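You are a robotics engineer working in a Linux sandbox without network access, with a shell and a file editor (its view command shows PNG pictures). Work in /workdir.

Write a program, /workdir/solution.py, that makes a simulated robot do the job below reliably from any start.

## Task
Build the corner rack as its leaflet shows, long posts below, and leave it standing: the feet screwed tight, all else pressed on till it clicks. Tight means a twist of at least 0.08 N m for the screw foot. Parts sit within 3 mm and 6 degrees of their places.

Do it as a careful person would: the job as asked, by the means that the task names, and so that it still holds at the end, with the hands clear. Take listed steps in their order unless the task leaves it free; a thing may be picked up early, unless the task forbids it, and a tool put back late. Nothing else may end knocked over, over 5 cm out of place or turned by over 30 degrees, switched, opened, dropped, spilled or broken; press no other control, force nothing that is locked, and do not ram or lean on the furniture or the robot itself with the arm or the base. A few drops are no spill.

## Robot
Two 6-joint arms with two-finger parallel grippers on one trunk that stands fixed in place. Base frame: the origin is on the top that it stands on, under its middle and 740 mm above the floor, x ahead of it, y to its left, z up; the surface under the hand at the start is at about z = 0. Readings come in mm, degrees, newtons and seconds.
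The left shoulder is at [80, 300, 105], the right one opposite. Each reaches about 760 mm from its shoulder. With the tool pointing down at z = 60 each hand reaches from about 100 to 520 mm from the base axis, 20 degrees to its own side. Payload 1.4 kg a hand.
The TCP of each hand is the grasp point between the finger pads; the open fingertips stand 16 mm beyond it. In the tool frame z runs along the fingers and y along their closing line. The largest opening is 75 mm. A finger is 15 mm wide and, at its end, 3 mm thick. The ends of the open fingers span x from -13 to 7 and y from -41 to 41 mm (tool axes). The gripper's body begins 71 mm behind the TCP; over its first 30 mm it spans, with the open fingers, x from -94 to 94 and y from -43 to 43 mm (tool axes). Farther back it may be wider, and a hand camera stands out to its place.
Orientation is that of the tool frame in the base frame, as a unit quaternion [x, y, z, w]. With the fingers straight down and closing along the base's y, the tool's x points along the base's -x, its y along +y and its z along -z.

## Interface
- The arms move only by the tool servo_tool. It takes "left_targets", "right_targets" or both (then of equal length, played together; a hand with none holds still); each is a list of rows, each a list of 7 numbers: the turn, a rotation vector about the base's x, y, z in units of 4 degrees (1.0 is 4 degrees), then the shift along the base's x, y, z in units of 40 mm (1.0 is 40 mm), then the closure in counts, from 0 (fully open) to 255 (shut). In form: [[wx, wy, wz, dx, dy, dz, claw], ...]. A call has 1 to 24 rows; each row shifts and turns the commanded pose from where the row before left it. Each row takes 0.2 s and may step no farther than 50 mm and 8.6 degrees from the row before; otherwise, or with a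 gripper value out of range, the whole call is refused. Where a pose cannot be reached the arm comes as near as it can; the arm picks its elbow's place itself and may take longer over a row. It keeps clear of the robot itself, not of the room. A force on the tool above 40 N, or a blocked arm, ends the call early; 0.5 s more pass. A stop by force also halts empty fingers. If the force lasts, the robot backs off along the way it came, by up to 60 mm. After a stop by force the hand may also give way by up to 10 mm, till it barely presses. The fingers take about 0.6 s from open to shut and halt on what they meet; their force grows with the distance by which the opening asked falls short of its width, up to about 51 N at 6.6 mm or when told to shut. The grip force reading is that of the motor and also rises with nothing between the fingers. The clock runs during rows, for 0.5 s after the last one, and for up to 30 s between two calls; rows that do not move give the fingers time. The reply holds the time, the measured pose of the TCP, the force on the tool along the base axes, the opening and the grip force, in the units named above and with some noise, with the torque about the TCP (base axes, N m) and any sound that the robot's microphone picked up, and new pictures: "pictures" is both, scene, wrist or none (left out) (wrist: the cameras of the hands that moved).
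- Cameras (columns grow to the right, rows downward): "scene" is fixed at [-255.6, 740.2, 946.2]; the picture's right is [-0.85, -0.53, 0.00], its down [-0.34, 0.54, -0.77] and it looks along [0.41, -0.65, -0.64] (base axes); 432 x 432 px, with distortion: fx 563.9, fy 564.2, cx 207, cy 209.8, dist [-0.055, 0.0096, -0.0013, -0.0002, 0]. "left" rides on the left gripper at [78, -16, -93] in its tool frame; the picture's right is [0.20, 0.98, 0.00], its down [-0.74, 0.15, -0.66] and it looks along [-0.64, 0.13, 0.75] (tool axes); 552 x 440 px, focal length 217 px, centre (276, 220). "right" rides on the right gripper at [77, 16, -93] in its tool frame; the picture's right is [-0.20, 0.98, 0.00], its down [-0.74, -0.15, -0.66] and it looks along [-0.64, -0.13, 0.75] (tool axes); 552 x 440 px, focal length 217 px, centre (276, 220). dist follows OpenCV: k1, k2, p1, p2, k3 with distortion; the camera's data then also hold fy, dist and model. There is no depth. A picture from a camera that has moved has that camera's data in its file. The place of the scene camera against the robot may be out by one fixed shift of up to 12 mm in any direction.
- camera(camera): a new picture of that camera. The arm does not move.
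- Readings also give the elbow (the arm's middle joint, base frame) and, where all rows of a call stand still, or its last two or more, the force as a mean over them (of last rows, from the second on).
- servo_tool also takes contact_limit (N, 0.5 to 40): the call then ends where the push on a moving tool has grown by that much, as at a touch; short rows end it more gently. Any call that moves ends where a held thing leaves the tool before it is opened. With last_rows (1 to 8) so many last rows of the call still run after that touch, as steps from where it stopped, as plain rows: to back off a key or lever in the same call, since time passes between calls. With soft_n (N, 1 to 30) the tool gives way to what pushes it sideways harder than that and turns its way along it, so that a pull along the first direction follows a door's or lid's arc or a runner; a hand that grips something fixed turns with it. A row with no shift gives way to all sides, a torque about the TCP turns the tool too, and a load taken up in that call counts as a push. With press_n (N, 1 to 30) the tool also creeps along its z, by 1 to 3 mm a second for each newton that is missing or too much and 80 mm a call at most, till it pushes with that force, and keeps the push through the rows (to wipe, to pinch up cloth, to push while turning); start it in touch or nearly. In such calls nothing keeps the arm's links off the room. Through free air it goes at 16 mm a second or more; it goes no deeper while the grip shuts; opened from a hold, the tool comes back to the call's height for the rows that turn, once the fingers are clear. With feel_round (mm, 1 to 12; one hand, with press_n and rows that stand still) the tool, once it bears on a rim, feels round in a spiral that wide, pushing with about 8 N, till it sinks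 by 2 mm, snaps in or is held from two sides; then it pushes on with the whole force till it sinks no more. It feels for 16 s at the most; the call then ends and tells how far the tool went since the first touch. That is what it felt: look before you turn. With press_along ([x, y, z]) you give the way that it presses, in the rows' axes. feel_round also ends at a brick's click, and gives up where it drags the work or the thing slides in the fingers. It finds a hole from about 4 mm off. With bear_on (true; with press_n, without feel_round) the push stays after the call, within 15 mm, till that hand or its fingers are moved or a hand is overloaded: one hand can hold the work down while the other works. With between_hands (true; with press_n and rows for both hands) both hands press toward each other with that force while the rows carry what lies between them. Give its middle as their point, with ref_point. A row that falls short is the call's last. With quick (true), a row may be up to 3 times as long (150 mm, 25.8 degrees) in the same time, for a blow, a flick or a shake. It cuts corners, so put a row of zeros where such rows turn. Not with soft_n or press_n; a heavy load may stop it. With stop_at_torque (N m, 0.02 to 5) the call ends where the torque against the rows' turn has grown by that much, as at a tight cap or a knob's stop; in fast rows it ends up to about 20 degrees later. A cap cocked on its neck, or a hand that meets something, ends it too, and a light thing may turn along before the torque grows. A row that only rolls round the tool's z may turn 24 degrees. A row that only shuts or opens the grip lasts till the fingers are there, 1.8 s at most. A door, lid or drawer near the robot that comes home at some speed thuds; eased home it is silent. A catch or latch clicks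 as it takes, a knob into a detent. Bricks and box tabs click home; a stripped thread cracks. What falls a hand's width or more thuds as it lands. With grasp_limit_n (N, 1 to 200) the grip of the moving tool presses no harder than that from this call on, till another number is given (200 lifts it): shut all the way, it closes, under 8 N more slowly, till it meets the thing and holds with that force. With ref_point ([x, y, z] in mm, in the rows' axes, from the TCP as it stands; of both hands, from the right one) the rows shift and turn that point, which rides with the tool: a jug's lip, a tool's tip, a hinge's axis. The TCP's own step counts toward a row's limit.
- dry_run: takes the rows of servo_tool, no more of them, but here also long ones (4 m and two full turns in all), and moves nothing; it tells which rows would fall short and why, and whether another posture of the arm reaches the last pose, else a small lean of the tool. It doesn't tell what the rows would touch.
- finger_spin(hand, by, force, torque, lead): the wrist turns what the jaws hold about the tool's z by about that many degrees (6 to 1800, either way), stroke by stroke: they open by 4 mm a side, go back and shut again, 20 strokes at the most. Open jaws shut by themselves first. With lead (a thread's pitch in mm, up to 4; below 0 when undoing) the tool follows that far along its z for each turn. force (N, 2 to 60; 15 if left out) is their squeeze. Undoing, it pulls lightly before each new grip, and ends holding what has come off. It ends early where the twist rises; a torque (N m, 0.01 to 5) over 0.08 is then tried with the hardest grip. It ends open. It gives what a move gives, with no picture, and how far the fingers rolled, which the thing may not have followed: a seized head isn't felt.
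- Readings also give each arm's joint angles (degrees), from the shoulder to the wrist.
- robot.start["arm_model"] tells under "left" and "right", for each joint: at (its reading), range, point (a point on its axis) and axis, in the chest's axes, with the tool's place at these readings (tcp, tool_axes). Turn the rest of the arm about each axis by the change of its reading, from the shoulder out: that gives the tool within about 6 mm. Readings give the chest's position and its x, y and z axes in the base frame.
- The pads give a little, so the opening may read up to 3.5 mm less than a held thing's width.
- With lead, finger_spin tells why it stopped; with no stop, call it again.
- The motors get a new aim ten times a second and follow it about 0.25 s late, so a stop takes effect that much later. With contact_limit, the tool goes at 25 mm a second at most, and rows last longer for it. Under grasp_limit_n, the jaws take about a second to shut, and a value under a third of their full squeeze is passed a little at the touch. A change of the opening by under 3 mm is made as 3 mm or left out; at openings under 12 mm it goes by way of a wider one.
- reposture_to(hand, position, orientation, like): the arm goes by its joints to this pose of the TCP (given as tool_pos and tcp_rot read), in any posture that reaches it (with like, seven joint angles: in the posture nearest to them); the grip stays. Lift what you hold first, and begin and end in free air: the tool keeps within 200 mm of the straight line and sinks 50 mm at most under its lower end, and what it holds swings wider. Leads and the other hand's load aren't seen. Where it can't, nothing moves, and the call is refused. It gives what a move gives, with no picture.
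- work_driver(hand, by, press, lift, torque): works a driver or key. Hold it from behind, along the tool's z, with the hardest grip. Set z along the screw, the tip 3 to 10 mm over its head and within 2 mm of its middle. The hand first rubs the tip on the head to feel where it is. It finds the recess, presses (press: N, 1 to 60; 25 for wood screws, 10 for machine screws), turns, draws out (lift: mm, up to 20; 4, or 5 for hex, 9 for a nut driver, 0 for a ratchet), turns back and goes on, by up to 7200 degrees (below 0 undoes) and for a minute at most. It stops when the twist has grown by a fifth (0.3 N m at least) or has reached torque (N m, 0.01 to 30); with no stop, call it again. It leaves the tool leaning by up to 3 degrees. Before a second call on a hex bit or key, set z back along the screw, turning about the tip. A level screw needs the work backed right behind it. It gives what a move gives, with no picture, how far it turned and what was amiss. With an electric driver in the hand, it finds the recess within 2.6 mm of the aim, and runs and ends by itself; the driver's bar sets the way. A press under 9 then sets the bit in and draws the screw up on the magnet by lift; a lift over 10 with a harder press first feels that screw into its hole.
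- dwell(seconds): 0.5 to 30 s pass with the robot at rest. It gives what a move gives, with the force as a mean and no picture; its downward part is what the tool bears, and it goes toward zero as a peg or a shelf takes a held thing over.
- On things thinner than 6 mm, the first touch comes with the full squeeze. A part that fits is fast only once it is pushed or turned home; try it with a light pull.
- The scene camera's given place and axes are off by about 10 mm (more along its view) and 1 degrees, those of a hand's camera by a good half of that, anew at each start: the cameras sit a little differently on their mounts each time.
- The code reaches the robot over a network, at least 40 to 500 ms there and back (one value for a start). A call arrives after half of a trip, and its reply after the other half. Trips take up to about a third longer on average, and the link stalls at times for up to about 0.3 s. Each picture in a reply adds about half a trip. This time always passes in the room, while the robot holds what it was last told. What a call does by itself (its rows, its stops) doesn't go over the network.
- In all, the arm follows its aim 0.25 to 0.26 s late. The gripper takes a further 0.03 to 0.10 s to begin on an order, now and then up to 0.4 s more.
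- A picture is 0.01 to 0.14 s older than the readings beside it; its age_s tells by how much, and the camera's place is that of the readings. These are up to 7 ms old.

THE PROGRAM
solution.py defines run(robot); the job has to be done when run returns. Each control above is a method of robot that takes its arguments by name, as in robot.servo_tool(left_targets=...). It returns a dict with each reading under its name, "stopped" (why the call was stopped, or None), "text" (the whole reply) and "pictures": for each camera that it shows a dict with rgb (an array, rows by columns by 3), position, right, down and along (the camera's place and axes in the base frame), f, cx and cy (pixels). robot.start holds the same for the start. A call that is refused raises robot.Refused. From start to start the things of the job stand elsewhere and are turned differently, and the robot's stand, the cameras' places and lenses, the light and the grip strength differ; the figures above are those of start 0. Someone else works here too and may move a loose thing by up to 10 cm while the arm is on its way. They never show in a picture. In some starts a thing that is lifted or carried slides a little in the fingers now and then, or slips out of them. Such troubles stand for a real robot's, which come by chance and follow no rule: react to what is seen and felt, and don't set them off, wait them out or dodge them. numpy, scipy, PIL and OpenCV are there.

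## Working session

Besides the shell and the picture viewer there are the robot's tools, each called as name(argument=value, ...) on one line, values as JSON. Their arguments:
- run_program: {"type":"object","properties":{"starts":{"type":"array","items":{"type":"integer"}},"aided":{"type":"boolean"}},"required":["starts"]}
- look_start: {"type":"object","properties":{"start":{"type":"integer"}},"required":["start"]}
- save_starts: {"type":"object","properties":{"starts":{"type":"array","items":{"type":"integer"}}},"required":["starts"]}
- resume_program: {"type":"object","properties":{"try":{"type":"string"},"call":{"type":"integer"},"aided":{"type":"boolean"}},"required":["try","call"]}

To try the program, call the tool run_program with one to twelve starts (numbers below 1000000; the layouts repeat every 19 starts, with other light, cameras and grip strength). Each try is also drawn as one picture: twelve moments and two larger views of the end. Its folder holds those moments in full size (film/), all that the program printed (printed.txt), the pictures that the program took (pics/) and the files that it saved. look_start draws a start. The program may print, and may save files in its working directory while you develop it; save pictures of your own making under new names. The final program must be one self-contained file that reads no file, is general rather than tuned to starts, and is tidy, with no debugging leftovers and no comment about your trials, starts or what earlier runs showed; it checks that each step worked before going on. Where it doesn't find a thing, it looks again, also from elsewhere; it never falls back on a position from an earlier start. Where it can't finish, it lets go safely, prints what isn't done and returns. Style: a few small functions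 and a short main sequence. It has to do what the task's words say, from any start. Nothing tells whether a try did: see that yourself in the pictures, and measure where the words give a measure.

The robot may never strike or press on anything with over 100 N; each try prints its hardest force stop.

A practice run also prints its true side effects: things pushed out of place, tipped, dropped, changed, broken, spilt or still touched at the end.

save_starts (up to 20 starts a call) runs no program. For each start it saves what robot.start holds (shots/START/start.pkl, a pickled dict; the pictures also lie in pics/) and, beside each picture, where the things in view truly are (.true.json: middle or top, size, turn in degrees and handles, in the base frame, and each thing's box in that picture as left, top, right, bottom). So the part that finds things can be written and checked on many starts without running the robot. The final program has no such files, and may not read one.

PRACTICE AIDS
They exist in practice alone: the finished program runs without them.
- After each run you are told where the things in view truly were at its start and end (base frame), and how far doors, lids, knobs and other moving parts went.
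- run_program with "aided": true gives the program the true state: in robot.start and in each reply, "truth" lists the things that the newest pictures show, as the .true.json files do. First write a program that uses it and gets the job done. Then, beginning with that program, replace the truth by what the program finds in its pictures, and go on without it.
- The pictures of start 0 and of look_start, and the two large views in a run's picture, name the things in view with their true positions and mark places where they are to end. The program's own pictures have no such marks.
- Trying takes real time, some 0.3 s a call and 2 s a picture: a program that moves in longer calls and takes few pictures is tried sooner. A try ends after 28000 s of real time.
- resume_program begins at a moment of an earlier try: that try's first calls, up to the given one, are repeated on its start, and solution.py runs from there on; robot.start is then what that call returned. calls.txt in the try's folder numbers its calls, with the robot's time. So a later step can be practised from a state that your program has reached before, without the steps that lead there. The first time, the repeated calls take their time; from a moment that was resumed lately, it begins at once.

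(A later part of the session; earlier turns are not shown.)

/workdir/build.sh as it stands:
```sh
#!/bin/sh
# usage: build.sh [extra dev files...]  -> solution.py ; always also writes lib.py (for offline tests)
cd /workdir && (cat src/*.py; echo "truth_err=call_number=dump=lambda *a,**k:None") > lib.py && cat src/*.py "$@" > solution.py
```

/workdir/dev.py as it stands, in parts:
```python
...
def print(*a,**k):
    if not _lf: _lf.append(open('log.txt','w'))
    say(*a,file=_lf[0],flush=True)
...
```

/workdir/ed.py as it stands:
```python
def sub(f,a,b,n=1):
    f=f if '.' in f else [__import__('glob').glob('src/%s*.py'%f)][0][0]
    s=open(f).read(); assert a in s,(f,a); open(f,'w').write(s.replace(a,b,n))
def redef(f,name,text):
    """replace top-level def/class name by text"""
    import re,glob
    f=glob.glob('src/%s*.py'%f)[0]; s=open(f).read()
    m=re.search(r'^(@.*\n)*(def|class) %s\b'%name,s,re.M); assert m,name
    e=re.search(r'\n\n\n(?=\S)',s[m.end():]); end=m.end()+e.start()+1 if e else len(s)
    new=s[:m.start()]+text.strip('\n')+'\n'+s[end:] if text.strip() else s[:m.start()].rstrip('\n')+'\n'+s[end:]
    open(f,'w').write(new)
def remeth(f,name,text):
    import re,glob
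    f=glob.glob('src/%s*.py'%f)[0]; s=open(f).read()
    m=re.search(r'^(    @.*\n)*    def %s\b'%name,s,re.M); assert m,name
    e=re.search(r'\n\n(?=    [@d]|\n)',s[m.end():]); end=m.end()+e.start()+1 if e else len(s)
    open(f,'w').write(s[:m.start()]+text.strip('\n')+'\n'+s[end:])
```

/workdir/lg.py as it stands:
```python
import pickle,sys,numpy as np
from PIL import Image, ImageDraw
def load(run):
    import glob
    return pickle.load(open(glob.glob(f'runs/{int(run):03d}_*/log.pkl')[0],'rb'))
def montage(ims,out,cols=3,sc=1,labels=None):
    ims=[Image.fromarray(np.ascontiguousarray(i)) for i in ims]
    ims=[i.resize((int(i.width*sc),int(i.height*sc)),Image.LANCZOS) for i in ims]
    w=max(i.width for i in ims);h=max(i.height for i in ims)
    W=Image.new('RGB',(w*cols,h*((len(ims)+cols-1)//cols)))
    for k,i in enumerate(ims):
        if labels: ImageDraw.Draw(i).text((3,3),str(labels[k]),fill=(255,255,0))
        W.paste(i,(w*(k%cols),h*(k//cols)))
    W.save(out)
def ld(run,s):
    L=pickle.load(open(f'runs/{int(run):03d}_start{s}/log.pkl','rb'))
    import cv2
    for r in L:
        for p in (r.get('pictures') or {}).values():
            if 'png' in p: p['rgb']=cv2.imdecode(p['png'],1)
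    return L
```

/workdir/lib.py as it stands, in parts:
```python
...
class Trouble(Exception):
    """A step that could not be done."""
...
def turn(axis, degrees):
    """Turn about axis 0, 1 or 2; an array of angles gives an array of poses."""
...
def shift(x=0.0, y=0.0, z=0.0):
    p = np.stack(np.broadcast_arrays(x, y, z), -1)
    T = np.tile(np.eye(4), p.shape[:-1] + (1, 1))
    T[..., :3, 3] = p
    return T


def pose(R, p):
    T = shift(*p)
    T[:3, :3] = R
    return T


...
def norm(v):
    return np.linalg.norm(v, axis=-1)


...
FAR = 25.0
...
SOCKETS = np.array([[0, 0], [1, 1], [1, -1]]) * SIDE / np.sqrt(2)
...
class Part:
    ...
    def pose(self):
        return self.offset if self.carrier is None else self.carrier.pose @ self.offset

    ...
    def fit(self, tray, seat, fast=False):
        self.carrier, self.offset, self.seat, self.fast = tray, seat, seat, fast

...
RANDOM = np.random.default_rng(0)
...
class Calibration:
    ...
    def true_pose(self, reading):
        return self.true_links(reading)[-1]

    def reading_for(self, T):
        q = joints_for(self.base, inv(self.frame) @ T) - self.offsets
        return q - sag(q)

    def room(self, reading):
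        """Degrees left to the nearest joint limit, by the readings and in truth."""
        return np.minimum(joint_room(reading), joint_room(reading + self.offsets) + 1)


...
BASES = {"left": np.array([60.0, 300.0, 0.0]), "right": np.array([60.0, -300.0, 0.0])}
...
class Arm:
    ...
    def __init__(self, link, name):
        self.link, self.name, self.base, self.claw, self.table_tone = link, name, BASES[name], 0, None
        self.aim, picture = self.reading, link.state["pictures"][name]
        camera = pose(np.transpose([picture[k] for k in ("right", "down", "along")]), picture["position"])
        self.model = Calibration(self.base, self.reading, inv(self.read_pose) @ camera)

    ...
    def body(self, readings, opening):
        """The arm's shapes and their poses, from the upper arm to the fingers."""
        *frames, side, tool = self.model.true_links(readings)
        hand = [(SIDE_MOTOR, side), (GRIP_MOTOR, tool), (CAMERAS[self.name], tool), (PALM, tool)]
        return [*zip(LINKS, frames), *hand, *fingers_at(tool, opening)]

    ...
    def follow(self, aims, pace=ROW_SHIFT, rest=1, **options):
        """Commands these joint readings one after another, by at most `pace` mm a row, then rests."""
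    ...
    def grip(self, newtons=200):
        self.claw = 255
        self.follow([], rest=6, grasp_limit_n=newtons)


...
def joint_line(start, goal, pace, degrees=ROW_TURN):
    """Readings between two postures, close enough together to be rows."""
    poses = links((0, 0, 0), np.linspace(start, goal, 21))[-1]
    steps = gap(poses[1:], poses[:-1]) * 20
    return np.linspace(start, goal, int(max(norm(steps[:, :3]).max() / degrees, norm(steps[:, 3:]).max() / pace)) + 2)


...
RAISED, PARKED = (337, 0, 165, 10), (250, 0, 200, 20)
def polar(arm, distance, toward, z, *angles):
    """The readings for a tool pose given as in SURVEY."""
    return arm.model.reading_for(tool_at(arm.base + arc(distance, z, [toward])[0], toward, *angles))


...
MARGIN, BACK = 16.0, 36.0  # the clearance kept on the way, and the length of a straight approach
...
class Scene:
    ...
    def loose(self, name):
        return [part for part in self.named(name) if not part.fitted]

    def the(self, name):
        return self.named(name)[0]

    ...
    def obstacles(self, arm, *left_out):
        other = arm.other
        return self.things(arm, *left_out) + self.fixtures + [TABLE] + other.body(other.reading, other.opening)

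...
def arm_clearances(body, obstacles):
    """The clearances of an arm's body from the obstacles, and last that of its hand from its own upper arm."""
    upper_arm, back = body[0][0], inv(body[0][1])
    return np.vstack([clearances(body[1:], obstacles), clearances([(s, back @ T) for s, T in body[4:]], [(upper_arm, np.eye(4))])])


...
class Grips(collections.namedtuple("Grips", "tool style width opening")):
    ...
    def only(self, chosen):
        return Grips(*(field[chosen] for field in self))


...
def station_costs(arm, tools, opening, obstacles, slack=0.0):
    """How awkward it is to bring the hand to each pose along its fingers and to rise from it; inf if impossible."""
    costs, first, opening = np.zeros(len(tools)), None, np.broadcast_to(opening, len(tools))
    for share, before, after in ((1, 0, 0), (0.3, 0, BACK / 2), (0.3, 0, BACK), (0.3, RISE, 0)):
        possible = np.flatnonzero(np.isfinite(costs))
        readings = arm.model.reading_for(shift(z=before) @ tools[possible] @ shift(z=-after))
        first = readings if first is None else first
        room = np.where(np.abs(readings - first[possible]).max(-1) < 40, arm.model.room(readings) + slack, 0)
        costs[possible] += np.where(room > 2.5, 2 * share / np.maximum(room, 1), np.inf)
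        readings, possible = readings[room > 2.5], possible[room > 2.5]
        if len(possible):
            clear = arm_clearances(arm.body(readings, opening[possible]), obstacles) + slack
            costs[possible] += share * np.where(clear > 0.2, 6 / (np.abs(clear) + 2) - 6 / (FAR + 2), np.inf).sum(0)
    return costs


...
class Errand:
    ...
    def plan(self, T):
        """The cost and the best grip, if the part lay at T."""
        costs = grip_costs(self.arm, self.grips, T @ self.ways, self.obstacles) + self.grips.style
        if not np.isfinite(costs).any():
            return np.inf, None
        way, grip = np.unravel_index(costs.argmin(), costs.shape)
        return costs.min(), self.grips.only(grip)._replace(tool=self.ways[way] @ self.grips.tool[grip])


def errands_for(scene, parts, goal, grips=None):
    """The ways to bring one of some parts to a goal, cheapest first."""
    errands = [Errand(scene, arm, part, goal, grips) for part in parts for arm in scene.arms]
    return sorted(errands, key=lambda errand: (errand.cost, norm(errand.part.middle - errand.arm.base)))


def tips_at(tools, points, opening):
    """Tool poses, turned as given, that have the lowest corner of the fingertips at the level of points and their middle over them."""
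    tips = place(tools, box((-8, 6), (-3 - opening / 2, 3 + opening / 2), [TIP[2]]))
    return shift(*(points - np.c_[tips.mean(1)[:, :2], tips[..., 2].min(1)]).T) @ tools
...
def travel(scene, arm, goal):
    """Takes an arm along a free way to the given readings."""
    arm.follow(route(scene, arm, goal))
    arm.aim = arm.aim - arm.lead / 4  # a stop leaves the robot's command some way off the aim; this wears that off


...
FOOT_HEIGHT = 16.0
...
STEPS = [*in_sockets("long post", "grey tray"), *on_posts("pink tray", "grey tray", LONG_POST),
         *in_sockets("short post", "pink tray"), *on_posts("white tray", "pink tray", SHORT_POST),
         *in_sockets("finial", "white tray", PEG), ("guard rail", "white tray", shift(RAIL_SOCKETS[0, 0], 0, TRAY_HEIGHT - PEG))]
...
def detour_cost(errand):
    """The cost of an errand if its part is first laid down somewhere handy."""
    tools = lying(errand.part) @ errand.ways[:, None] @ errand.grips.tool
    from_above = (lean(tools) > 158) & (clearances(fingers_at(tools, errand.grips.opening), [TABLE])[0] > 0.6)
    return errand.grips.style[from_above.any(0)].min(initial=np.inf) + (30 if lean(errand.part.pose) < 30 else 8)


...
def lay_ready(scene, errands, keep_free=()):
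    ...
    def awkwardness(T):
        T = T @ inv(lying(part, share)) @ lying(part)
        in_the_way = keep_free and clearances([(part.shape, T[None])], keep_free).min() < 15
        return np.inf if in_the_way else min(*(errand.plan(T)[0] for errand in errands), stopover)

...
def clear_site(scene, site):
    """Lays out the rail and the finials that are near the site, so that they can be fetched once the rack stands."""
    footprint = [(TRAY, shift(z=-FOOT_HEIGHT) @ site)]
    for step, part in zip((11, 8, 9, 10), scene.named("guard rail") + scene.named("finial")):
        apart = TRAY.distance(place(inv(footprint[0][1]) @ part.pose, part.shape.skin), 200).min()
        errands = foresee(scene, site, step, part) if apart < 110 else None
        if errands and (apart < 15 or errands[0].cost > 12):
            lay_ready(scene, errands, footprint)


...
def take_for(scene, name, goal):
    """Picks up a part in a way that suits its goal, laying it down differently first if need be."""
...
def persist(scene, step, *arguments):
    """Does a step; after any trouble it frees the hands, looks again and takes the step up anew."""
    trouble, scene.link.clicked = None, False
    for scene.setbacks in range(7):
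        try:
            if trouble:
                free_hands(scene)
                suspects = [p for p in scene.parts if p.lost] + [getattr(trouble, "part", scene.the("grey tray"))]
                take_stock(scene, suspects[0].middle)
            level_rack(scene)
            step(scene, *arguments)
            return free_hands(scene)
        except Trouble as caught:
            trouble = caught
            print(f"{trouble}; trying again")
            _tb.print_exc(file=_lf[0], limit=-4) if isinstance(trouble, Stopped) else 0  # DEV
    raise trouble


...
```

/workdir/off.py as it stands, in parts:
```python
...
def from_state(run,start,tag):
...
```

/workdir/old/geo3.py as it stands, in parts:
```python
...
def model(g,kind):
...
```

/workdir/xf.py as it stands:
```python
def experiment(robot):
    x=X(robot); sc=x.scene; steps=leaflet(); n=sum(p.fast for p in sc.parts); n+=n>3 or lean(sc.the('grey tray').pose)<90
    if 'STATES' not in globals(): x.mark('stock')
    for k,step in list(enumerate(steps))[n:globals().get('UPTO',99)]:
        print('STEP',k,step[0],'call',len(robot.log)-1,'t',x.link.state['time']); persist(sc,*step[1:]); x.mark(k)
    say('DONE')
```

```bash
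cd /workdir; cat > t3.py <<'E'
from off import *
import lib
sc,arms,L=from_state(50,80,14)
for a in arms: print(a.name,a.aim, polar(a,*PARKED))
name,tray,seat=STEPS[-1]
goal=sc.the(tray).pose@seat
es=errands_for(sc,sc.loose(name),goal)
for e in es: print(e.arm.name,e.cost,detour_cost(e))
e=es[0]; a=e.arm
T=e.part.pose@e.grip.tool
print(T[:3,3],T[:3,2],T[:3,0])
for b in (0,18,36,60,90,120):
    q=a.model.reading_for(T@shift(z=-b))
    print(b,q,a.model.room(q[None]),arm_clearances(a.body(q[None],e.grip.opening),sc.obstacles(a))[:,0])
for h in (10,20,40,60,100):
    q=a.model.reading_for(shift(z=h)@T@shift(z=-36))
    print('up',h,q,a.model.room(q[None]),arm_clearances(a.body(q[None],e.grip.opening),sc.obstacles(a))[:,0])
print([p.name for p in sc.parts])
E
python3 t3.py
```

```text
left [ -0.4 -10.8  97.   73.7   0.1   2.2] [ -0.3 -10.9  97.1  73.7   0.    2.2]
right [ -0.6 -13.5  98.6  71.7  -1.4  -1.3] [ -0.6 -13.4  98.5  71.8  -1.4  -1.4]
right 6.070319620631021 10.600400741017804
left inf inf
[ 141.3 -100.4   19.5] [ 0.   0.2 -1. ] [ 0.9 -0.5 -0.1]
0 [ 82.7 -18.3 144.1  38.3  -1.  -68.7] [30.9] [15.1 15.4 23.9 25.  25.  25.  22.6 25.  21.6 25.  25.  19.1 25.   6.8 25.  25.  25.  25.  25.  25.  12.3 24.5 25.  25.  25.   0.5 25.  25.  25.  25.  25.  25.  25.  25.  25.  25. ]
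18 [ 82.7 -21.  141.6  43.6  -1.  -68.7] [33.4] [22.  15.  25.  25.  25.  25.  23.9 25.  23.1 25.  25.  20.6 25.  12.5 25.  25.  25.  16.9 25.  25.  12.5 24.3 25.  25.  25.  18.1 25.  25.  25.  25.  25.  25.  25.  25.  25.  25. ]
36 [ 82.8 -23.2 138.7  48.6  -1.  -68.6] [36.3] [23.8 17.6 19.5 25.  25.  25.  25.  25.  22.7 25.  25.  19.5 25.  22.8 25.  25.  25.   9.8 25.  25.  12.8 25.  25.  25.  25.  25.  25.  25.  25.  25.  25.  25.  25.  25.  25.  25. ]
60 [ 82.8 -25.5 134.6  55.   -1.  -68.6] [31.1] [25.  20.  21.7 25.  25.  25.  25.  25.  25.  25.  25.  21.2 25.  25.  25.  25.  25.   3.8 25.  25.  13.5 25.  25.  25.  25.  25.  25.  25.  25.  25.  25.  25.  25.  25.  25.  25. ]
90 [ 82.9 -27.3 128.9  62.5  -1.  -68.5] [23.5] [25.  19.9 20.2 25.  25.  25.  25.  25.  25.  25.  25.  25.  25.  25.  25.  25.  25.  -1.8 25.  25.  15.2 25.  25.  25.  25.  25.  25.  25.  25.  25.  25.  25.  25.  25.  25.  25. ]
120 [ 83.  -28.2 122.7  69.6  -0.9 -68.4] [16.4] [ 25.   21.   19.4  25.   25.   25.   25.   25.   25.   25.   25.   25.   25.   25.   25.   25.   25.  -15.9  25.   25.   15.4  25.   25.   25.   25.   25.   25.   25.   25.   25.   25.   25.   25.
  25.   25.   25. ]
up 10 [ 82.7 -23.7 136.7  51.1  -1.  -68.7] [34.9] [24.7 17.7 19.6 25.  25.  25.  25.  25.  22.7 25.  25.  19.6 25.  25.  25.  25.  25.   8.9 25.  25.  12.9 25.  25.  25.  25.  25.  25.  25.  25.  25.  25.  25.  25.  25.  25.  25. ]
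up 20 [ 82.7 -24.1 134.6  53.6  -1.  -68.7] [32.4] [25.  17.7 21.  25.  25.  25.  25.  25.  22.8 25.  25.  19.6 25.  25.  25.  25.  25.   8.7 25.  25.  12.9 25.  25.  25.  25.  25.  25.  25.  25.  25.  25.  25.  25.  25.  25.  25. ]
up 40 [ 82.6 -24.6 130.3  58.3  -1.  -68.8] [27.7] [25.  17.8 19.3 25.  25.  25.  25.  25.  22.8 25.  25.  19.7 25.  25.  25.  25.  25.   9.7 25.  25.  13.1 25.  25.  25.  25.  25.  25.  25.  25.  25.  25.  25.  25.  25.  25.  25. ]
up 60 [ 82.5 -24.6 125.8  62.9  -1.1 -69. ] [23.1] [25.  19.4 17.9 25.  25.  25.  25.  25.  22.9 25.  25.  23.3 25.  25.  20.  25.  25.   8.7 25.  25.  13.2 25.  25.  25.  25.  25.  25.  25.  25.  25.  25.  25.  25.  25.  25.  25. ]
up 100 [ 82.2 -23.6 116.1  71.6  -1.1 -69.2] [14.4] [25.  22.9 18.1 25.  25.  25.  25.  25.  23.  25.  25.  25.  25.  25.  20.1 25.  25.  -0.  25.  25.  13.5 25.  25.  25.  25.  25.  25.  25.  25.  25.  25.  25.  25.  25.  25.  25. ]
['grey tray', 'pink tray', 'white tray', 'block', 'foot', 'foot', 'foot', 'short post', 'short post', 'short post', 'long post', 'long post', 'long post', 'guard rail', 'finial', 'finial', 'finial']
```

```bash
cd /workdir; grep -c "no free way" runs/04[0-9]_*/log.txt runs/050_*/log.txt | grep -v ":0"; cat > t4.py <<'E'
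from off import *
import lib
sc,arms,L=from_state(50,80,14)
name,tray,seat=STEPS[-1]
goal=sc.the(tray).pose@seat
es=errands_for(sc,sc.loose(name),goal)
e=es[0]; a=e.arm
T=e.part.pose@e.grip.tool
a.link.state[a.name+'_gripper_width']=float(e.grip.opening)
q=a.model.reading_for(T@shift(z=-36))
line=joint_line(a.aim,q,20)
for r in line: 
    c=arm_clearances(a.body(r[None],e.grip.opening),sc.obstacles(a))[:,0]
    print(r,a.model.true_pose(r)[:3,3],c.argmin(),c.min().round(1))
for f in sc.fixtures: print(f[0].pieces[0].min(0),f[0].pieces[0].max(0))
for p in sc.parts: print(p.name,p.middle)
E
python3 t4.py
```

```text
runs/045_start91/log.txt:1
runs/050_start80/log.txt:9
[ -0.6 -13.5  98.6  71.7  -1.4  -1.3] [ 310.1 -299.9  199.8] 0 25.0
[  3.2 -13.9 100.4  70.6  -1.4  -4.4] [ 308.4 -286.6  193.3] 0 25.0
[  7.  -14.3 102.3  69.6  -1.4  -7.4] [ 306.  -273.6  186.9] 0 25.0
[ 10.8 -14.8 104.1  68.5  -1.4 -10.5] [ 302.8 -260.8  180.3] 2 22.0
[ 14.6 -15.2 105.9  67.5  -1.4 -13.6] [ 299.  -248.3  173.8] 2 19.5
[ 18.4 -15.7 107.7  66.4  -1.3 -16.6] [ 294.5 -236.2  167.3] 2 19.1
[ 22.1 -16.1 109.6  65.4  -1.3 -19.7] [ 289.3 -224.4  160.7] 15 3.8
[ 25.9 -16.6 111.4  64.3  -1.3 -22.7] [ 283.6 -213.   154.2] 2 -12.7
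[ 29.7 -17.  113.2  63.3  -1.3 -25.8] [ 277.2 -202.   147.6] 2 -11.2
[ 33.5 -17.4 115.   62.2  -1.3 -28.9] [ 270.2 -191.4  141. ] 2 -11.0
[ 37.3 -17.9 116.9  61.2  -1.2 -31.9] [ 262.7 -181.3  134.4] 1 -11.0
[ 41.1 -18.3 118.7  60.1  -1.2 -35. ] [ 254.7 -171.7  127.8] 2 -11.2
[ 44.9 -18.8 120.5  59.1  -1.2 -38. ] [ 246.1 -162.7  121.1] 2 -11.2
[ 48.7 -19.2 122.3  58.   -1.2 -41.1] [ 237.1 -154.2  114.5] 1 -11.0
[ 52.5 -19.7 124.2  57.   -1.2 -44.2] [ 227.6 -146.3  107.9] 1 -11.3
[ 56.3 -20.1 126.   55.9  -1.1 -47.2] [ 217.7 -139.   101.2] 2 -7.6
[ 60.  -20.6 127.8  54.9  -1.1 -50.3] [ 207.4 -132.4   94.6] 14 -12.2
[ 63.8 -21.  129.6  53.8  -1.1 -53.3] [ 196.7 -126.5   87.9] 14 -15.4
[ 67.6 -21.4 131.4  52.8  -1.1 -56.4] [ 185.7 -121.2   81.3] 1 -8.3
[ 71.4 -21.9 133.3  51.8  -1.1 -59.5] [ 174.4 -116.7   74.6] 14 -13.8
[ 75.2 -22.3 135.1  50.7  -1.  -62.5] [ 162.9 -112.9   68. ] 14 -6.8
[ 79.  -22.8 136.9  49.7  -1.  -65.6] [ 151.3 -110.    61.3] 2 9.2
[ 82.8 -23.2 138.7  48.6  -1.  -68.6] [ 139.5 -107.8   54.7] 17 9.8
[-300. -900.    0.] [ 900. -450.  900.]
[ 557. -328.    0.] [760. 700. 330.]
[130.  272.3   0. ] [700. 700.  60.]
[-55.  -54.7   0. ] [ 55.   54.7 700. ]
[ -40. -407.    0.] [ 103. -193.   62.]
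[   5.  -354.7    0. ] [ 115.  -245.3  150. ]
[-40. 193.   0.] [103. 407.  62.]
[  5.  245.3   0. ] [115.  354.7 150. ]
grey tray [269.2 -85.7  31.9]
pink tray [269.5 -85.5 141.9]
white tray [269.8 -85.3 219.9]
block [ 375.  -309.9   10.2]
foot [362.2 -67.6  14.6]
foot [ 263.  -149.3   15.1]
foot [181.3 -50.1  15.1]
short post [ 263.5 -148.9  181.1]
short post [181.8 -49.7 181.1]
short post [362.7 -67.2 180.6]
long post [ 263.2 -149.1   87.1]
long post [181.5 -49.9  87.1]
long post [362.4 -67.4  86.6]
guard rail [132.6 -65.2   3.6]
finial [182.  -49.6 238.1]
finial [ 263.7 -148.8  238.1]
finial [362.9 -67.1 237.6]
```

```bash
cd /workdir; rm -rf src_bak_ctx12; cp -r src src_bak_ctx12; cat > t5.py <<'E'
from off import *
import lib
sc,arms,L=from_state(50,80,14)
name,tray,seat=STEPS[-1]
goal=sc.the(tray).pose@seat
es=errands_for(sc,sc.loose(name),goal)
e=es[0]; a=e.arm
T=e.part.pose@e.grip.tool
a.link.state[a.name+'_gripper_width']=float(e.grip.opening)
q=a.model.reading_for(T@shift(z=-36))
# RRT connect
free=lambda r: sc.free(a,r)
for margin in (9.,5.):
  t0=time.time()
  nodes=[q]; par=[-1]
  for it in range(300):
    c=np.array(nodes)[RANDOM.integers(len(nodes),size=60)]
    v=c+RANDOM.normal(size=(60,6))*[6,6,6,10,10,14]*RANDOM.choice([.5,1,2])
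    v=v[a.model.room(v)>3]; v=v[free(v)>margin]
    if not len(v): continue
    d=norm((v[:,None]-np.array(nodes))*[1,1,.8,.5,.5,.3]); 
    for k in np.argsort(-d.min(1))[:3]:
        j=d[k].argmin()
        if (free(joint_line(nodes[j],v[k],10))>margin-1).all():
            nodes.append(v[k]); par.append(j)
            if (free(joint_line(v[k],a.aim,10))>margin-1).all(): break
    else: continue
    break
  print(margin,it,len(nodes),time.time()-t0)
  k=len(nodes)-1
  while k>=0: print(nodes[k],a.model.true_pose(nodes[k])[:3,3],free(nodes[k][None])); k=par[k]
E
python3 t5.py
```

```text
9.0 299 606 42.71794605255127
[ 77.9 -23.9 127.9  77.7  10.  -65.1] [ 168.8 -189.8  115.9] [11.7]
[ 81.  -23.  127.1  76.5   8.6 -62.3] [ 159.2 -177.9  114.7] [15.4]
[ 79.9 -23.2 125.7  81.9   2.4 -55.5] [ 138.  -196.7  118.2] [15.]
[ 79.6 -22.7 125.9  76.5  -1.3 -57.8] [ 133.2 -173.5  109.2] [14.6]
[ 79.2 -20.6 127.3  72.4  -2.9 -47.7] [ 126.1 -167.3   96.3] [12.2]
[ 79.9 -18.  131.1  67.5  -5.6 -53.6] [ 120.7 -161.    71.6] [13.]
[ 78.6 -19.5 127.   60.2  -4.7 -47.6] [ 132.2 -115.9   90.2] [10.]
[ 80.2 -24.1 130.2  67.4  -6.4 -49.2] [ 116.1 -155.9   88.5] [10.5]
[ 82.8 -23.2 138.7  48.6  -1.  -68.6] [ 139.5 -107.8   54.7] [9.8]
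5.0 299 662 46.65169024467468
[ 79.4 -20.  120.9  74.7 -17.  -37.4] [  81.  -147.   119.4] [14.4]
[ 78.6 -19.6 117.9  70.8  -6.1 -41.7] [ 122.6 -123.9  129.5] [16.4]
[ 77.8 -19.4 125.6  68.   -4.2 -39.3] [ 125.2 -146.1   97. ] [5.6]
[ 79.6 -20.5 126.7  62.1   7.1 -31.9] [ 150.2 -133.5  100.1] [9.2]
[ 83.1 -24.7 127.1  67.4  11.9 -40.1] [ 155.5 -152.   115.9] [8.9]
[ 80.9 -21.7 128.4  71.6  21.3 -54.1] [ 189.7 -173.   121.8] [10.]
[ 80.1 -21.1 127.2  70.9   9.4 -63.6] [ 167.6 -157.4  108.1] [10.1]
[ 79.4 -15.8 136.6  63.9   8.9 -63.5] [ 165.6 -176.4   57.1] [6.3]
[ 79.4 -20.1 139.2  58.1  -4.9 -63.4] [ 129.3 -157.5   40.7] [8.9]
[ 82.8 -23.2 138.7  48.6  -1.  -68.6] [ 139.5 -107.8   54.7] [9.8]
```

```bash
cd /workdir; grep -n "route(" src/*.py; grep -n "station_costs(" src/*.py | wc -l; cat > e1.py <<'E'
from ed import *
redef('g','route','''
def route(arm, start, goal, free, margins):
    """Postures to pass through, the goal included, on which `free` keeps one of some margins; None if none are found."""
    ends = np.array([start, goal])
    end_points, end_free = arm.model.true_pose(ends)[:, :3, 3], free(ends)

    def clear(readings, margin):
        away = norm(arm.model.true_pose(readings)[:, None, :3, 3] - end_points)
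        return free(readings) >= np.minimum((end_free - 2 + margin * away / 100).min(1), margin)

    def passable(a, b, margin):
        line = joint_line(a, b, 10)
        return all(clear(line[k::3], margin).all() for k in range(min(3, len(line))))

    def length(a, b):
        return norm((a - b) * [1, 1, 0.8, 0.5, 0.5, 0.3])

    if passable(*ends, MARGIN):
        return [goal]
    trees = [[[end]] for end in ends]
    for margin, spread in itertools.product(margins, (1, 2, 0.4, 3)):
        vias = start + np.clip(RANDOM.uniform(-0.4, 1.4, (150, 1)), 0, 1) * (goal - start)
        vias += spread * (RANDOM.normal(size=(150, 6)) * [6, 8, 8, 10, 8, 10] + [0, -10, 0, -3, 0, 0])
        vias = vias[arm.model.room(vias) > 3]
        vias = vias[clear(vias, margin)]
        for via in vias[np.argsort(length(vias, start) + length(vias, goal))][:30]:
            nearby = [tree[:1] + sorted(tree[1:], key=lambda path: length(path[-1], via))[:1] for tree in trees]
            joined = [next((path for path in paths if passable(path[-1], via, margin)), None) for paths in nearby]
            if all(joined):
                return [*joined[0][1:], via, *joined[1][::-1]]
            for tree, path in zip(trees, joined):
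                tree += [path + [via]] if path else []
    return None
''')
sub('h_sk','''    arm.follow(route(scene, arm, goal))
''','''    way = route(arm, arm.aim, goal, functools.partial(scene.free, arm), MARGIN * np.array([1, 0.6, 0.3]))
    if way is None:
        arm.dead_ends.append(goal)
        raise Trouble(f"the {arm.name} arm finds no free way")
    arm.follow(way)
''')
sub('f','''        self.link, self.name, self.base, self.claw, self.table_tone = link, name, BASES[name], 0, None
''','''        self.link, self.name, self.base, self.claw, self.table_tone, self.dead_ends = link, name, BASES[name], 0, None, []
''')
sub('g','''            costs[possible] += share * np.where(clear > 0.2, 6 / (np.abs(clear) + 2) - 6 / (FAR + 2), np.inf).sum(0)
    return costs
''','''            costs[possible] += share * np.where(clear > 0.2, 6 / (np.abs(clear) + 2) - 6 / (FAR + 2), np.inf).sum(0)
    return costs + sum(15 * (norm((first - end) * [1, 1, 1, 0.3, 0.3, 0.2]) < 25) for end in arm.dead_ends)
''')
sub('g','''        return costs.min(), self.grips.only(grip)._replace(tool=self.ways[way] @ self.grips.tool[grip])
''','''        return costs.min(), self.grips.only(grip)._replace(tool=self.ways[way] @ self.grips.tool[grip])

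    def sure_cost(self, T):
        """The cost if the part lay at T, and if the arm has a roomy way there."""
        arm, (cost, grip) = self.arm, self.plan(T)

        def free(readings):
            return arm_clearances(arm.body(readings, grip.opening), self.obstacles).min(0)

        goal = grip and arm.model.reading_for(T @ grip.tool @ shift(z=-BACK))
        return cost if grip and route(arm, polar(arm, *PARKED), goal, free, [0.8 * MARGIN]) else np.inf
''')
sub('k','min(*(errand.plan(T)[0] for errand in errands), stopover)','min(*(errand.sure_cost(T) for errand in errands), stopover)')
sub('k','if errands and (apart < 15 or errands[0].cost > 12):','if errands and (apart < 15 or min(errand.sure_cost(part.pose) for errand in errands) > 12):')
sub('l','''    trouble, scene.link.clicked = None, False
''','''    trouble, scene.link.clicked = None, False
    for arm in scene.arms:
        arm.dead_ends.clear()
''')
E
python3 e1.py; ./build.sh dev.py xf.py; cat t.py
```

```text
src/g_plan.py:98:def route(scene, arm, goal):
src/h_skills.py:23:    arm.follow(route(scene, arm, goal))
10
from off import *
import sys,lib
def fetch(sc,arm,part,grip): pass
def set_down(sc,arm,part,goal): part.carrier,part.offset=None,goal
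def sim(part,move,top):
    a=unit(move); n=unit(np.cross(part.pose[:3,2],UP)); r=np.tanh(4*a@n)
    return n*np.sign(r)*4 if top else move+min(norm(move),20)*(r*n-abs(r)*a)*0.6
def push_out(sc,part):
    old=lib.travel,lib.measure
    class Done(Exception): pass
    arm=sc.arms[1]; mv=[]
    def stop(w):
        fr=sys._getframe(1).f_locals; mv.append(sim(part,fr['move'],fr['on_top'])); raise Done
    for a in sc.arms: a.open_to=stop
    try: _po(sc,part)
    except Done:
        part.pose=shift(*mv[0])@part.pose
        for _ in range(40):
            for sh,T in [(BLOCK,sc.the('block').pose),sc.fixtures[0]]:
                if sh.distance(place(inv(T)@part.pose,part.shape.skin)).min()<(0 if sh is BLOCK else -3): part.pose=shift(y=-1 if sh is BLOCK else 1)@part.pose
_po=lib.push_out
lib.fetch=fetch; lib.set_down=set_down; lib.park=lambda *a:None; lib.push_out=push_out; lib.take_stock=lambda *a:None
for st in map(int,sys.argv[1:]):
    sc,L,R=stock(st); tray=sc.the('grey tray'); print('== START',st,'rail',sc.the('guard rail').middle); t0=time.time()
    try:
        for socket,foot in zip(SOCKETS,sc.named('foot')): foot.fit(tray,shift(*socket,12)@turn(0,180),True)
        tray.pose=handy_spots(tray,SOCKETS[0])[sc.room_for(tray,handy_spots(tray,SOCKETS[0]))>20][0]
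        site=choose_site(sc); t1=time.time()
        clear_site(sc,site); plan_handover(sc,tray,site); tray.pose=site
        for name,tn,seat in STEPS:
            arm,part=take_for(sc,name,sc.the(tn).pose@seat); part.fit(sc.the(tn),seat)
        print('   OK %.0f %.0f s'%(t1-t0,time.time()-t1),flush=True)
    except Trouble as e: print('   FAIL',e,flush=True)
```

```bash
cd /workdir; cat > t6.py <<'E'
from off import *
import sys,lib
def fetch(sc,arm,part,grip): pass
def set_down(sc,arm,part,goal): part.carrier,part.offset=None,goal
lib.fetch=fetch; lib.set_down=set_down; lib.park=lambda *a:None
sc,arms,L=from_state(50,80,2)
site=shift(280,-80,FOOT_HEIGHT)@turn(2,75)@shift(-SOCKETS[:,0].mean())
t0=time.time()
clear_site(sc,site)
print(time.time()-t0)
sc.the('grey tray').pose=site
for name,tn,seat in STEPS:
    t0=time.time()
    arm,part=take_for(sc,name,sc.the(tn).pose@seat); 
    print('   way',[round(e.sure_cost(part.pose),1) for e in errands_for(sc,[part],sc.the(tn).pose@seat)],round(time.time()-t0),flush=True)
    part.fit(sc.the(tn),seat)
E
timeout 570 python3 t6.py
```

```text
   relocate guard rail right [487.1 -99.4   3.6] [ 472.3 -143.2    3.8] [14.3 11.8 10.9 11.7 10.5]
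   relocate finial right [ 207.2 -211.4   10.4] [316.8  58.4  10.4] [13.1 13.2 15.5 14.3 14.4 12.6 12.2 11.4 11.9 10.1]
84.86655449867249
== long post right [ 437.  -254.3   58.7] 1.0 tilt 20
   way [np.float64(1.0), np.float64(2.5)] 3
== long post right [ 436.9 -310.3   58.8] 1.0 tilt 20
   way [np.float64(1.0), np.float64(3.8)] 2
== long post right [ 436.8 -366.3   58.9] 1.0 tilt 20
   way [np.float64(1.0), inf] 1
== pink tray left [208.3 147.   15. ] 2.9 tilt 24
   way [np.float64(2.9), np.float64(3.6)] 1
== short post right [ 380.8 -366.2   42.9] 1.3 tilt 20
   way [np.float64(1.3), inf] 2
== short post right [ 380.9 -310.2   42.8] 1.3 tilt 20
   way [np.float64(1.3), inf] 1
== short post right [ 381.  -254.2   42.7] 1.4 tilt 28
   way [np.float64(1.4), np.float64(5.7)] 3
== white tray left [447.1 135.1  15. ] 2.2 tilt 34
   way [np.float64(2.2), inf] 0
== finial right [ 326.3 -366.1   25.4] 3.2 tilt 36
   way [np.float64(3.2), inf] 1
== finial left [316.8  58.4  10.4] 6.3 tilt 72
   way [np.float64(6.3), inf] 1
   push out finial [ 276.  -421.5   10.4] -22 False [-32.9  12.    0. ] [ 24.4 -15.3  -2. ] [-0.  -0.5 -0.9] 11Traceback (most recent call last):
  File "/workdir/lib.py", line 880, in call
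    self.state = getattr(self.robot, control)(**arguments)
                 ~~~~~~~^^^^^^^^^^^^^^^^^^^^^
AttributeError: 'FR' object has no attribute 'servo_tool'

During handling of the above exception, another exception occurred:

Traceback (most recent call last):
  File "/workdir/t6.py", line 14, in <module>
    arm,part=take_for(sc,name,sc.the(tn).pose@seat);
             ~~~~~~~~^^^^^^^^^^^^^^^^^^^^^^^^^^^^^^
  File "/workdir/lib.py", line 2117, in take_for
    lay_ready(scene, [errand for errand in errands if errand.part is errands[0].part])
    ~~~~~~~~~^^^^^^^^^^^^^^^^^^^^^^^^^^^^^^^^^^^^^^^^^^^^^^^^^^^^^^^^^^^^^^^^^^^^^^^^^
  File "/workdir/lib.py", line 2076, in lay_ready
    grips = free_up(scene, part)
  File "/workdir/lib.py", line 2061, in free_up
    push_out(scene, part)
    ~~~~~~~~^^^^^^^^^^^^^
  File "/workdir/lib.py", line 1634, in push_out
    arm.open_to(BLADE)
    ~~~~~~~~~~~^^^^^^^
  File "/workdir/lib.py", line 982, in open_to
    self.follow([], rest=3, grasp_limit_n=200)
    ~~~~~~~~~~~^^^^^^^^^^^^^^^^^^^^^^^^^^^^^^^
  File "/workdir/lib.py", line 938, in follow
    reply = self.link.call("servo_tool", **{f"{self.name}_targets": rows[first:first + 24]}, **options)
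  File "/workdir/lib.py", line 881, in call
    except self.robot.Refused as refusal:
           ^^^^^^^^^^^^^^^^^^
AttributeError: 'FR' object has no attribute 'Refused'
```

```bash
cd /workdir; cat src/a_geo.py | sed -n 1,30p; cat src/h_stock.py src/i_feet.py src/j_flip.py
```

```text
"""Builds the corner rack: feet, long posts, pink tray, short posts, white tray, finials, guard rail.

Lengths are in mm and poses are 4 x 4 matrices in the base frame. The arms are first calibrated on the
trays' hole patterns; every part is then measured in the hand cameras before it is gripped or set in.
"""
import collections
import contextlib
import functools
import itertools
import re

import cv2
import numpy as np
from scipy.linalg import block_diag
from scipy.ndimage import gaussian_filter, map_coordinates, minimum_filter
from scipy.optimize import least_squares
from scipy.spatial import ConvexHull, cKDTree
from scipy.spatial.transform import Rotation

UP = np.array([0.0, 0.0, 1.0])


class Trouble(Exception):
    """A step that could not be done."""


# ---------------------------------------------------------------- poses

def turn(axis, degrees):
    """Turn about axis 0, 1 or 2; an array of angles gives an array of poses."""


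# ---------------------------------------------------------------- keeping track of the parts

def look_over(scene, shots, near):
    """New pictures of the spots of the table that too few pictures show, those near a given point first."""
    spots = np.stack(grid(np.arange(10, 600, 20), np.arange(-570, 250, 20), [10.0]), 1)
    spots[BLOCK.distance(place(inv(scene.the("block").pose), spots)) < 0, 2] += BLOCK_TOP
    spots = spots[np.min([shape.distance(place(inv(T), spots)) for shape, T in scene.things() + scene.fixtures], 0) > 6]
    counts = sum((s.sees(spots, scene.things()) & (norm(spots - s.camera[:3, 3]) < 380) for s in shots), np.zeros(len(spots)))
    poor, added = spots[counts < 4], []
    for _ in range(3):
        if len(poor) == 0:
            break
        patches = norm(poor[:, None] - poor) < 75
        patch = patches[np.argmax(patches.sum(1) / (100 + norm(poor - near)) ** 2)]
        arm = min(scene.arms, key=lambda a: norm(poor[patch].mean(0) - a.base))
        for reading in choose_views(scene, arm, poor[patch], 3):
            travel(scene, arm, reading)
            added.append(arm.look())
        park(scene, arm)
        poor = poor[~patch]
    return added


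def find_small_parts(scene, shots):
    """Finds lost parts by their colour."""
    for tint in (BRASS, BLACK):
        lost = sorted((p for p in scene.parts if p.lost and p.shape.tint is tint), key=lambda p: p.shape is RAIL)
        if lost:
            top = 120 if any("post" in p.name for p in lost) else 62
            cloud = Cloud(shots, tint, (-10, -590, 1), (610, 260, top), scene.things() + scene.fixtures)
        for part in lost * 2:
            fit = part.lost and find_loose(part.shape, cloud, scene.things())
            if fit:
                part.carrier, part.offset, part.lost = None, rested(part.shape, fit.pose), False
                cloud.remove(part.shape, part.pose)


def find_tray(tray, shots):
    """Finds a lost tray by its holes."""
    fits = [trays_in(shot, tray.middle[2] if tray.fitted else 15).get(tray.name.split()[0]) for shot in shots]
    if any(fits):
        tray.shift_to(max(filter(None, fits), key=lambda fit: fit.hits).pose)
        tray.lost = False


def seek(scene, shots):
    """Finds the lost parts, looking again from elsewhere as long as one is missing."""
    new = shots
    for _ in range(5):
        for part in scene.parts:
            if part.lost and "tray" in part.name:
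                find_tray(part, new)
        find_small_parts(scene, shots)
        lost = [p for p in scene.parts if p.lost]
        print("   seek: lost", [p.name for p in lost], len(shots))  # DEV
        if not lost:
            return
        new = look_over(scene, shots, lost[0].middle)
        shots = shots + new
    raise Trouble(f"the {lost[0].name} is nowhere to be seen")


def take_stock(scene, near):
    """Looks at the things around a point again, and seeks those that are not where they were."""
    shots, block = look_over(scene, [], near), scene.the("block")
    for part in sorted(scene.parts, key=lambda p: -p.shape.reach):
        covered = any(p.carrier is part and p.fitted and "tray" in p.name for p in scene.parts)
        if part.lost or covered or part.carrier in scene.arms or part.fast and "tray" not in part.name:
            continue
        views = best_views(shots, part.shape, part.pose, scene.besides(part), 3)
        if len(views) < 3 or views[-1].sees(place(part.pose, part.shape.skin[::5]), scene.besides(part)).mean() < 0.5:
            continue
        fit = refit(scene, part, views, FLAT if part is block else ANY_WAY if part.fitted and not part.fast else RESTING)
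        print(f"   stock {part.name} q{fit.quality:.2f} h{fit.hits}", gap(fit.pose, part.pose, part.shape.middle)) if fit.quality < 0.55 else 0  # DEV
        if part is block:
            part.pose = max(fit, fit if fit.quality > 0.4 else find_block(shots), key=lambda f: f.hits).pose
        elif fit.quality < 0.4:
            part.lost, part.seat = True, part.seat if part.fast else None
        else:
            part.shift_to(fit.pose if part.carrier else rested(part.shape, fit.pose))
            if part.fitted and part.shape is not FOOT and norm(gap(part.offset, part.seat, part.shape.middle)[3:]) > 9:
                part.seat = None
    seek(scene, shots)


def first_stock(link):
    """Surveys the table, calibrates the arms and finds all parts."""
    for arm in link.arms:
        arm.follow([polar(arm, *RAISED)])
    left, right = shots = [survey(arm) for arm in link.arms]
    sightings = [Sighting(name, shot, fit) for shot in left + right for name, fit in trays_in(shot).items()]
    trays = calibrate(link.arms, sightings, [fingertip_pixels(own) for own in shots])
    for shot in left + right:
        shot.locate()
    scene = Scene(link.arms)
    scene.fixtures = find_fixtures(left + right, trays)
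    for name, shape in (("grey", TRAY), ("pink", TRAY), ("white", TOP_TRAY)):
        scene.add(f"{name} tray", shape, trays.get(name, shift(300))).lost = name not in trays
    block = scene.add("block", BLOCK, find_block(right).pose)
    for name, shape, z in (("foot", FOOT, 9), ("short post", SHORT_POST, 5), ("long post", LONG_POST, 5)):
        for y in BLOCK_COLUMNS:
            scene.add(name, shape, block.pose @ shift(BLOCK_ROWS[name], y, z), block)
    for name, shape in [("guard rail", RAIL)] + [("finial", FINIAL)] * 3:
        scene.add(name, shape, block.pose).lost = True
    seek(scene, left + right)
    return scene


# ---------------------------------------------------------------- screwing the feet in

FOOT_GRIP, FOOT_PUSH, HOLD_DOWN = 13, 3.0, 10.0  # newtons; the light grip slips on a tight foot before its thread can strip
FREE_TURNS, MOST_TURNS, TIGHT = 2000, 3400, 0.14  # degrees; N m on top of the twist of a running foot
HOLD_POINTS = np.array([[30, 0, 0], [55, 0, 0], [55, 30, 0], [55, -30, 0], [78, 0, 0], [78, 28, 0], [78, -28, 0], [78, 55, 0], [78, -55, 0]])
TOOL_OVER_TRAY, ROLLS = 23.0, np.arange(-105, 106, 15)


def socket_tool(arm, tray, socket, height, roll):
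    """The tool upright over a socket of the tray that lies upside down."""
    point = spot(tray, [*socket, -height])
    return tool_at(point, heading(point - arm.base), 0, roll)


def plan_screwing(scene, arm, tray, T, socket):
    """Cost, rolls of a stroke and the other hand's pose for screwing a foot into the tray if it lay at T."""
    obstacles = scene.things(tray, arm) + scene.riding(tray, T) + scene.fixtures + [TABLE]
    tools = socket_tool(arm, T, socket, TOOL_OVER_TRAY, ROLLS)
    free = np.isfinite(station_costs(arm, tools, 42, obstacles))
    points = HOLD_POINTS[norm(HOLD_POINTS[:, :2] - socket) > 60]
    holds = touches(arm.other, place(T, points), [20, 30, 40, 48])
    costs = station_costs(arm.other, shift(z=6) @ holds, SHUT, obstacles)
    costs += np.abs(arm.other.strain(holds, HOLD_DOWN * UP, TIP)).max(-1) / 10
    holds, costs = holds[np.isfinite(costs)], costs[np.isfinite(costs)]
    best = np.inf, None, None
    if free.any() and len(holds):
        holder, apart = arm.other.body(arm.other.model.reading_for(holds), SHUT), np.zeros((len(ROLLS), len(holds)))
        for k in np.flatnonzero(free):
            readings = arm.model.reading_for(np.array([tools[k], shift(z=BACK) @ tools[k]]))
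            apart[k] = clearances(holder, [pair for q in readings for pair in arm.body(q, 42)]).min(0)
        for first, last in itertools.combinations(range(len(ROLLS)), 2):
            least = apart[first:last + 1].min(0)
            total = np.where(least > 10, costs + 25 / (np.abs(least) + 1) + 30 / (last - first), np.inf)
            if last - first > 3 and total.min() < best[0]:
                best = total.min(), ROLLS[first:last + 1], holds[total.argmin()]
    return best


def hover_over(scene, arm, tray, tool):
    """Brings the nearly shut fingertips over a pose on a tray. Returns that pose as the tray is seen from there."""
    tool = inv(tray.pose) @ tool
    arm.open_to(SHUT)
    travel(scene, arm, arm.model.reading_for(shift(z=RISE) @ tray.pose @ tool))
    measure(scene, tray, [arm.look()], FLAT)
    return tray.pose @ tool


def twist(arm, tools):
    """Turns the gripped foot through these poses, bearing on it. Returns the twist that the wrist feels then."""
    arm.follow(arm.leaning(tools, -FOOT_PUSH * UP), quick=True)
    return arm.read("ft_torque")[2]


def regrip(scene, arm, tray, socket, rolls, height, look):
    """Opens the fingers, turns them back through the rolls and shuts them lightly."""
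    arm.claw = claw_for(42)
    arm.follow([arm.aim, arm.aim, *arm.model.reading_for(socket_tool(arm, tray.pose, socket, height, rolls))], 6, quick=True)
    if look:
        measure(scene, tray, [arm.look()], FLAT)
    arm.claw = 255
    arm.follow([arm.model.reading_for(socket_tool(arm, tray.pose, socket, height, rolls[-1]))], rest=5, grasp_limit_n=FOOT_GRIP)


def screw_tight(scene, arm, foot, rolls):
    """Turns the gripped foot in, stroke by stroke; near the thread's end in short steps, till the twist rises twice running."""
    tray, socket, running, was_tight = foot.carrier, foot.seat[:2, 3], [0.05], False
    height, droop = arm.pose[2, 3] - tray.pose[2, 3], 0.0
    for stroke in itertools.count(1):
        tools = socket_tool(arm, tray.pose, socket, height, rolls)
        k, tight = np.clip((FREE_TURNS - foot.turned) // 15, 0, len(rolls) - 1), False
        if k:
            running.append(twist(arm, tools[1:k + 1]))
        while k + 1 < len(rolls) and not tight:
            k += 1
            tight = twist(arm, tools[k:k + 1]) > np.median(running) + TIGHT
        foot.turned += 15 * k
        print("      stroke", foot.turned, k, arm.read("ft_torque")[2], round(droop, 1), arm.pose[:3, 3] - tools[0, :3, 3]) if arm.read("ft_torque")[2] > 0.14 else 0  # DEV
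        foot.offset = foot.seat @ shift(z=PEG * max(1 - foot.turned / FREE_TURNS, 0))
        if tight and was_tight and k < 5:
            return
        if foot.turned > MOST_TURNS:
            foot.seat, foot.turned = None, 0
            raise Trouble("a foot does not come tight")
        height, was_tight = TOOL_OVER_TRAY + droop, tight
        regrip(scene, arm, tray, socket, rolls[k::-1], height, tight or stroke % 3 == 0)
        droop = np.clip(droop + 0.4 * (TOOL_OVER_TRAY + tray.pose[2, 3] - arm.pose[2, 3]), -4, 8)


def foot_grips(scene):
    """Ways to hold the tray by a foot that is screwed in."""
    tools = tool_at((0, 0, 22), 0, np.array([-12, 0, 10, 20])) @ shift(z=-10)
    tools = [foot.offset @ spin @ tool for foot in scene.named("foot") if foot.fast for spin in SPINS[::2] for tool in tools]
    return Grips.of(tools, 0, grips_for(FOOT).width[0])


def handy_spots(tray, socket):
    """Poses of the upturned tray with a socket near the right arm and the rest toward the left one, handiest first."""
    x, y, toward = grid(np.arange(220, 421, 25), np.arange(-290, -89, 25), np.arange(45, 136, 15))
    spots = shift(x, y, TRAY_HEIGHT) @ turn(2, toward + heading(SOCKETS.mean(0) - socket)) @ turn(0, 180) @ shift(*-socket)
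    return spots[np.argsort(np.hypot(x - 290, y + 210) + np.abs(toward - 90))]


def take_foot(scene, arm, tray, seat):
    """Picks up a foot by its head, from straight above; one that has fallen over is first stood on its peg."""
    upright = grips_for(FOOT).only(lean(grips_for(FOOT).tool) > 179)
    for _ in range(4):
        feet = [foot for foot in scene.loose("foot") if foot.carrier is tray] or scene.loose("foot")
        errand = min((Errand(scene, arm, foot, tray.pose @ seat, upright) for foot in feet), key=lambda e: e.cost)
        if errand.grip is not None:
            fetch(scene, arm, errand.part, errand.grip)
            return errand.part
        lay_ready(scene, [errand], [(TRAY, tray.pose)])
    raise Trouble("no foot can be taken from above")


def start_foot(scene, tray, seat, rolls, hold):
    """Fetches a foot and sets it on a socket of the tray, which the left hand holds down."""
    holder, arm = scene.arms
    foot = scene.held(arm) or take_foot(scene, arm, tray, seat)
    hold_down(scene, holder, tray, hold)
    hover = socket_tool(arm, tray.pose, seat[:2, 3], foot.offset[2, 3] + RISE - PEG, rolls[0])
    travel(scene, arm, arm.model.reading_for(hover))
    check_hold(scene, arm, foot)
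    measure(scene, tray, [arm.look()], FLAT)
    seat = seat @ turn(2, heading((inv(tray.pose @ seat) @ hover @ foot.offset)[:3, 0]))
    touch_down(arm, tray.pose @ seat @ inv(foot.offset), foot.offset[:3, 3])
    foot.fit(tray, seat)
    foot.offset = seat @ shift(z=PEG)
    return foot


def hold_down(scene, arm, tray, tool):
    tool = hover_over(scene, arm, tray, tool)
    arm.settle(shift(z=3) @ tool, 1.5)
    arm.follow([arm.leaning(tool, -HOLD_DOWN * UP, TIP)], 8)


def next_socket(scene, tray):
    """The seat to be done next, with its plan: one whose foot is started, or else the handiest empty one."""
    seats = shift(*SOCKETS.T, PEG) @ turn(0, 180)
    seats = [foot.seat for foot in scene.named("foot") if foot.fitted and not foot.fast] or [s for s in seats if not scene.seated(tray, s)]
    return min(((seat, *plan_screwing(scene, scene.arms[1], tray, tray.pose, seat[:2, 3])) for seat in seats), key=lambda plan: plan[1])


def screw_foot(scene):
    """Screws a foot into a socket of the upturned grey tray."""
    tray, (holder, arm) = scene.the("grey tray"), scene.arms
    seat, cost, rolls, hold = next_socket(scene, tray)
    foot, socket = scene.seated(tray, seat), seat[:2, 3]
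    if cost > 9 and any(part.fast for part in scene.parts):
        relocate(scene, tray, handy_spots(tray, socket), lambda T: plan_screwing(scene, arm, tray, T, socket)[0], foot_grips(scene))
        cost, rolls, hold = plan_screwing(scene, arm, tray, tray.pose, socket)
    if hold is None:
        raise Trouble("the hands cannot get at a socket of the grey tray")
    if foot is None:
        foot = start_foot(scene, tray, seat, rolls, hold)
    else:
        hold_down(scene, holder, tray, hold)
        tool = socket_tool(arm, tray.pose, socket, TOOL_OVER_TRAY + 4, rolls[0])
        grasp(scene, arm, tray, foot.grip._replace(tool=inv(tray.pose) @ tool))
        arm.grip(FOOT_GRIP)
    screw_tight(scene, arm, foot, rolls)
    foot.fit(tray, foot.seat, fast=True)


# ---------------------------------------------------------------- turning the grey tray over

FOOT_HEIGHT = 16.0


def plan_handover(scene, tray, site):
    """A pose in the air, on edge, at which the right hand can give the tray by a foot and the left take it by its wall."""
    (left, right), count = scene.arms, 150
    obstacles = scene.things(tray) + scene.fixtures + [TABLE]
    gives, takes = best_ways(right, foot_grips(scene), tray.pose, obstacles, 60), best_ways(left, grips_for(TRAY), site, obstacles)
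    x, y, z, toward, tilt, spin = RANDOM.uniform([230, -70, 150, 55, 60, 0], [380, 70, 240, 125, 110, 360], (count, 6)).T
    poses = shift(x, y, z) @ turn(2, toward) @ turn(1, tilt) @ turn(2, spin) @ shift(*-TRAY.middle)
    poses = poses[scene.room_for(tray, poses) > FAR - 1]
    levers = (spot(poses, TRAY.middle)[:, None] - (poses[:, None] @ gives.tool)[..., :3, 3])
    unscrewing = np.abs((np.cross(levers, UP) * poses[:, None, :3, 2]).sum(-1))
    giving = grip_costs(right, gives, poses, obstacles) + gives.style + unscrewing / 15 + (levers[..., 2] > 0) * 9
    taking = grip_costs(left, takes, poses, obstacles) + takes.style
    costs = giving[:, :, None] + taking[:, None, :]
    for index in np.argsort(costs, axis=None)[:min(400, np.isfinite(costs).sum())]:
        k, give, take = np.unravel_index(index, costs.shape)
        giver = right.body(right.model.reading_for(poses[k] @ gives.tool[give]), gives.opening[give])
        taker = left.body(left.model.reading_for(poses[k] @ takes.tool[take] @ shift(z=[0, -BACK])), takes.opening[take])
        if clearances(taker, giver).min() > FAR - 1:
            print("   handover", costs.min(), costs[k, give, take], spot(poses[k], TRAY.middle), poses[k][:3, 2], unscrewing[k, give])  # DEV
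            return poses[k], gives.only(give), takes.only(take)
    raise Trouble("the hands find no way to turn the grey tray over")


def turn_over(scene, tray, site):
    """Passes the grey tray from hand to hand and stands it on its feet."""
    left, right = scene.arms
    in_air, give, take = plan_handover(scene, tray, site)
    fetch(scene, right, tray, give)
    travel(scene, right, right.model.reading_for(in_air @ give.tool))
    check_hold(scene, right, tray)
    right.settle(in_air @ inv(tray.offset), 3)
    grasp(scene, left, tray, take)
    tray.origin, tray.carrier, tray.offset = site, left, inv(take.tool)
    release(right, give.opening)
    park(scene, right)
    set_down(scene, left, tray, site)
```

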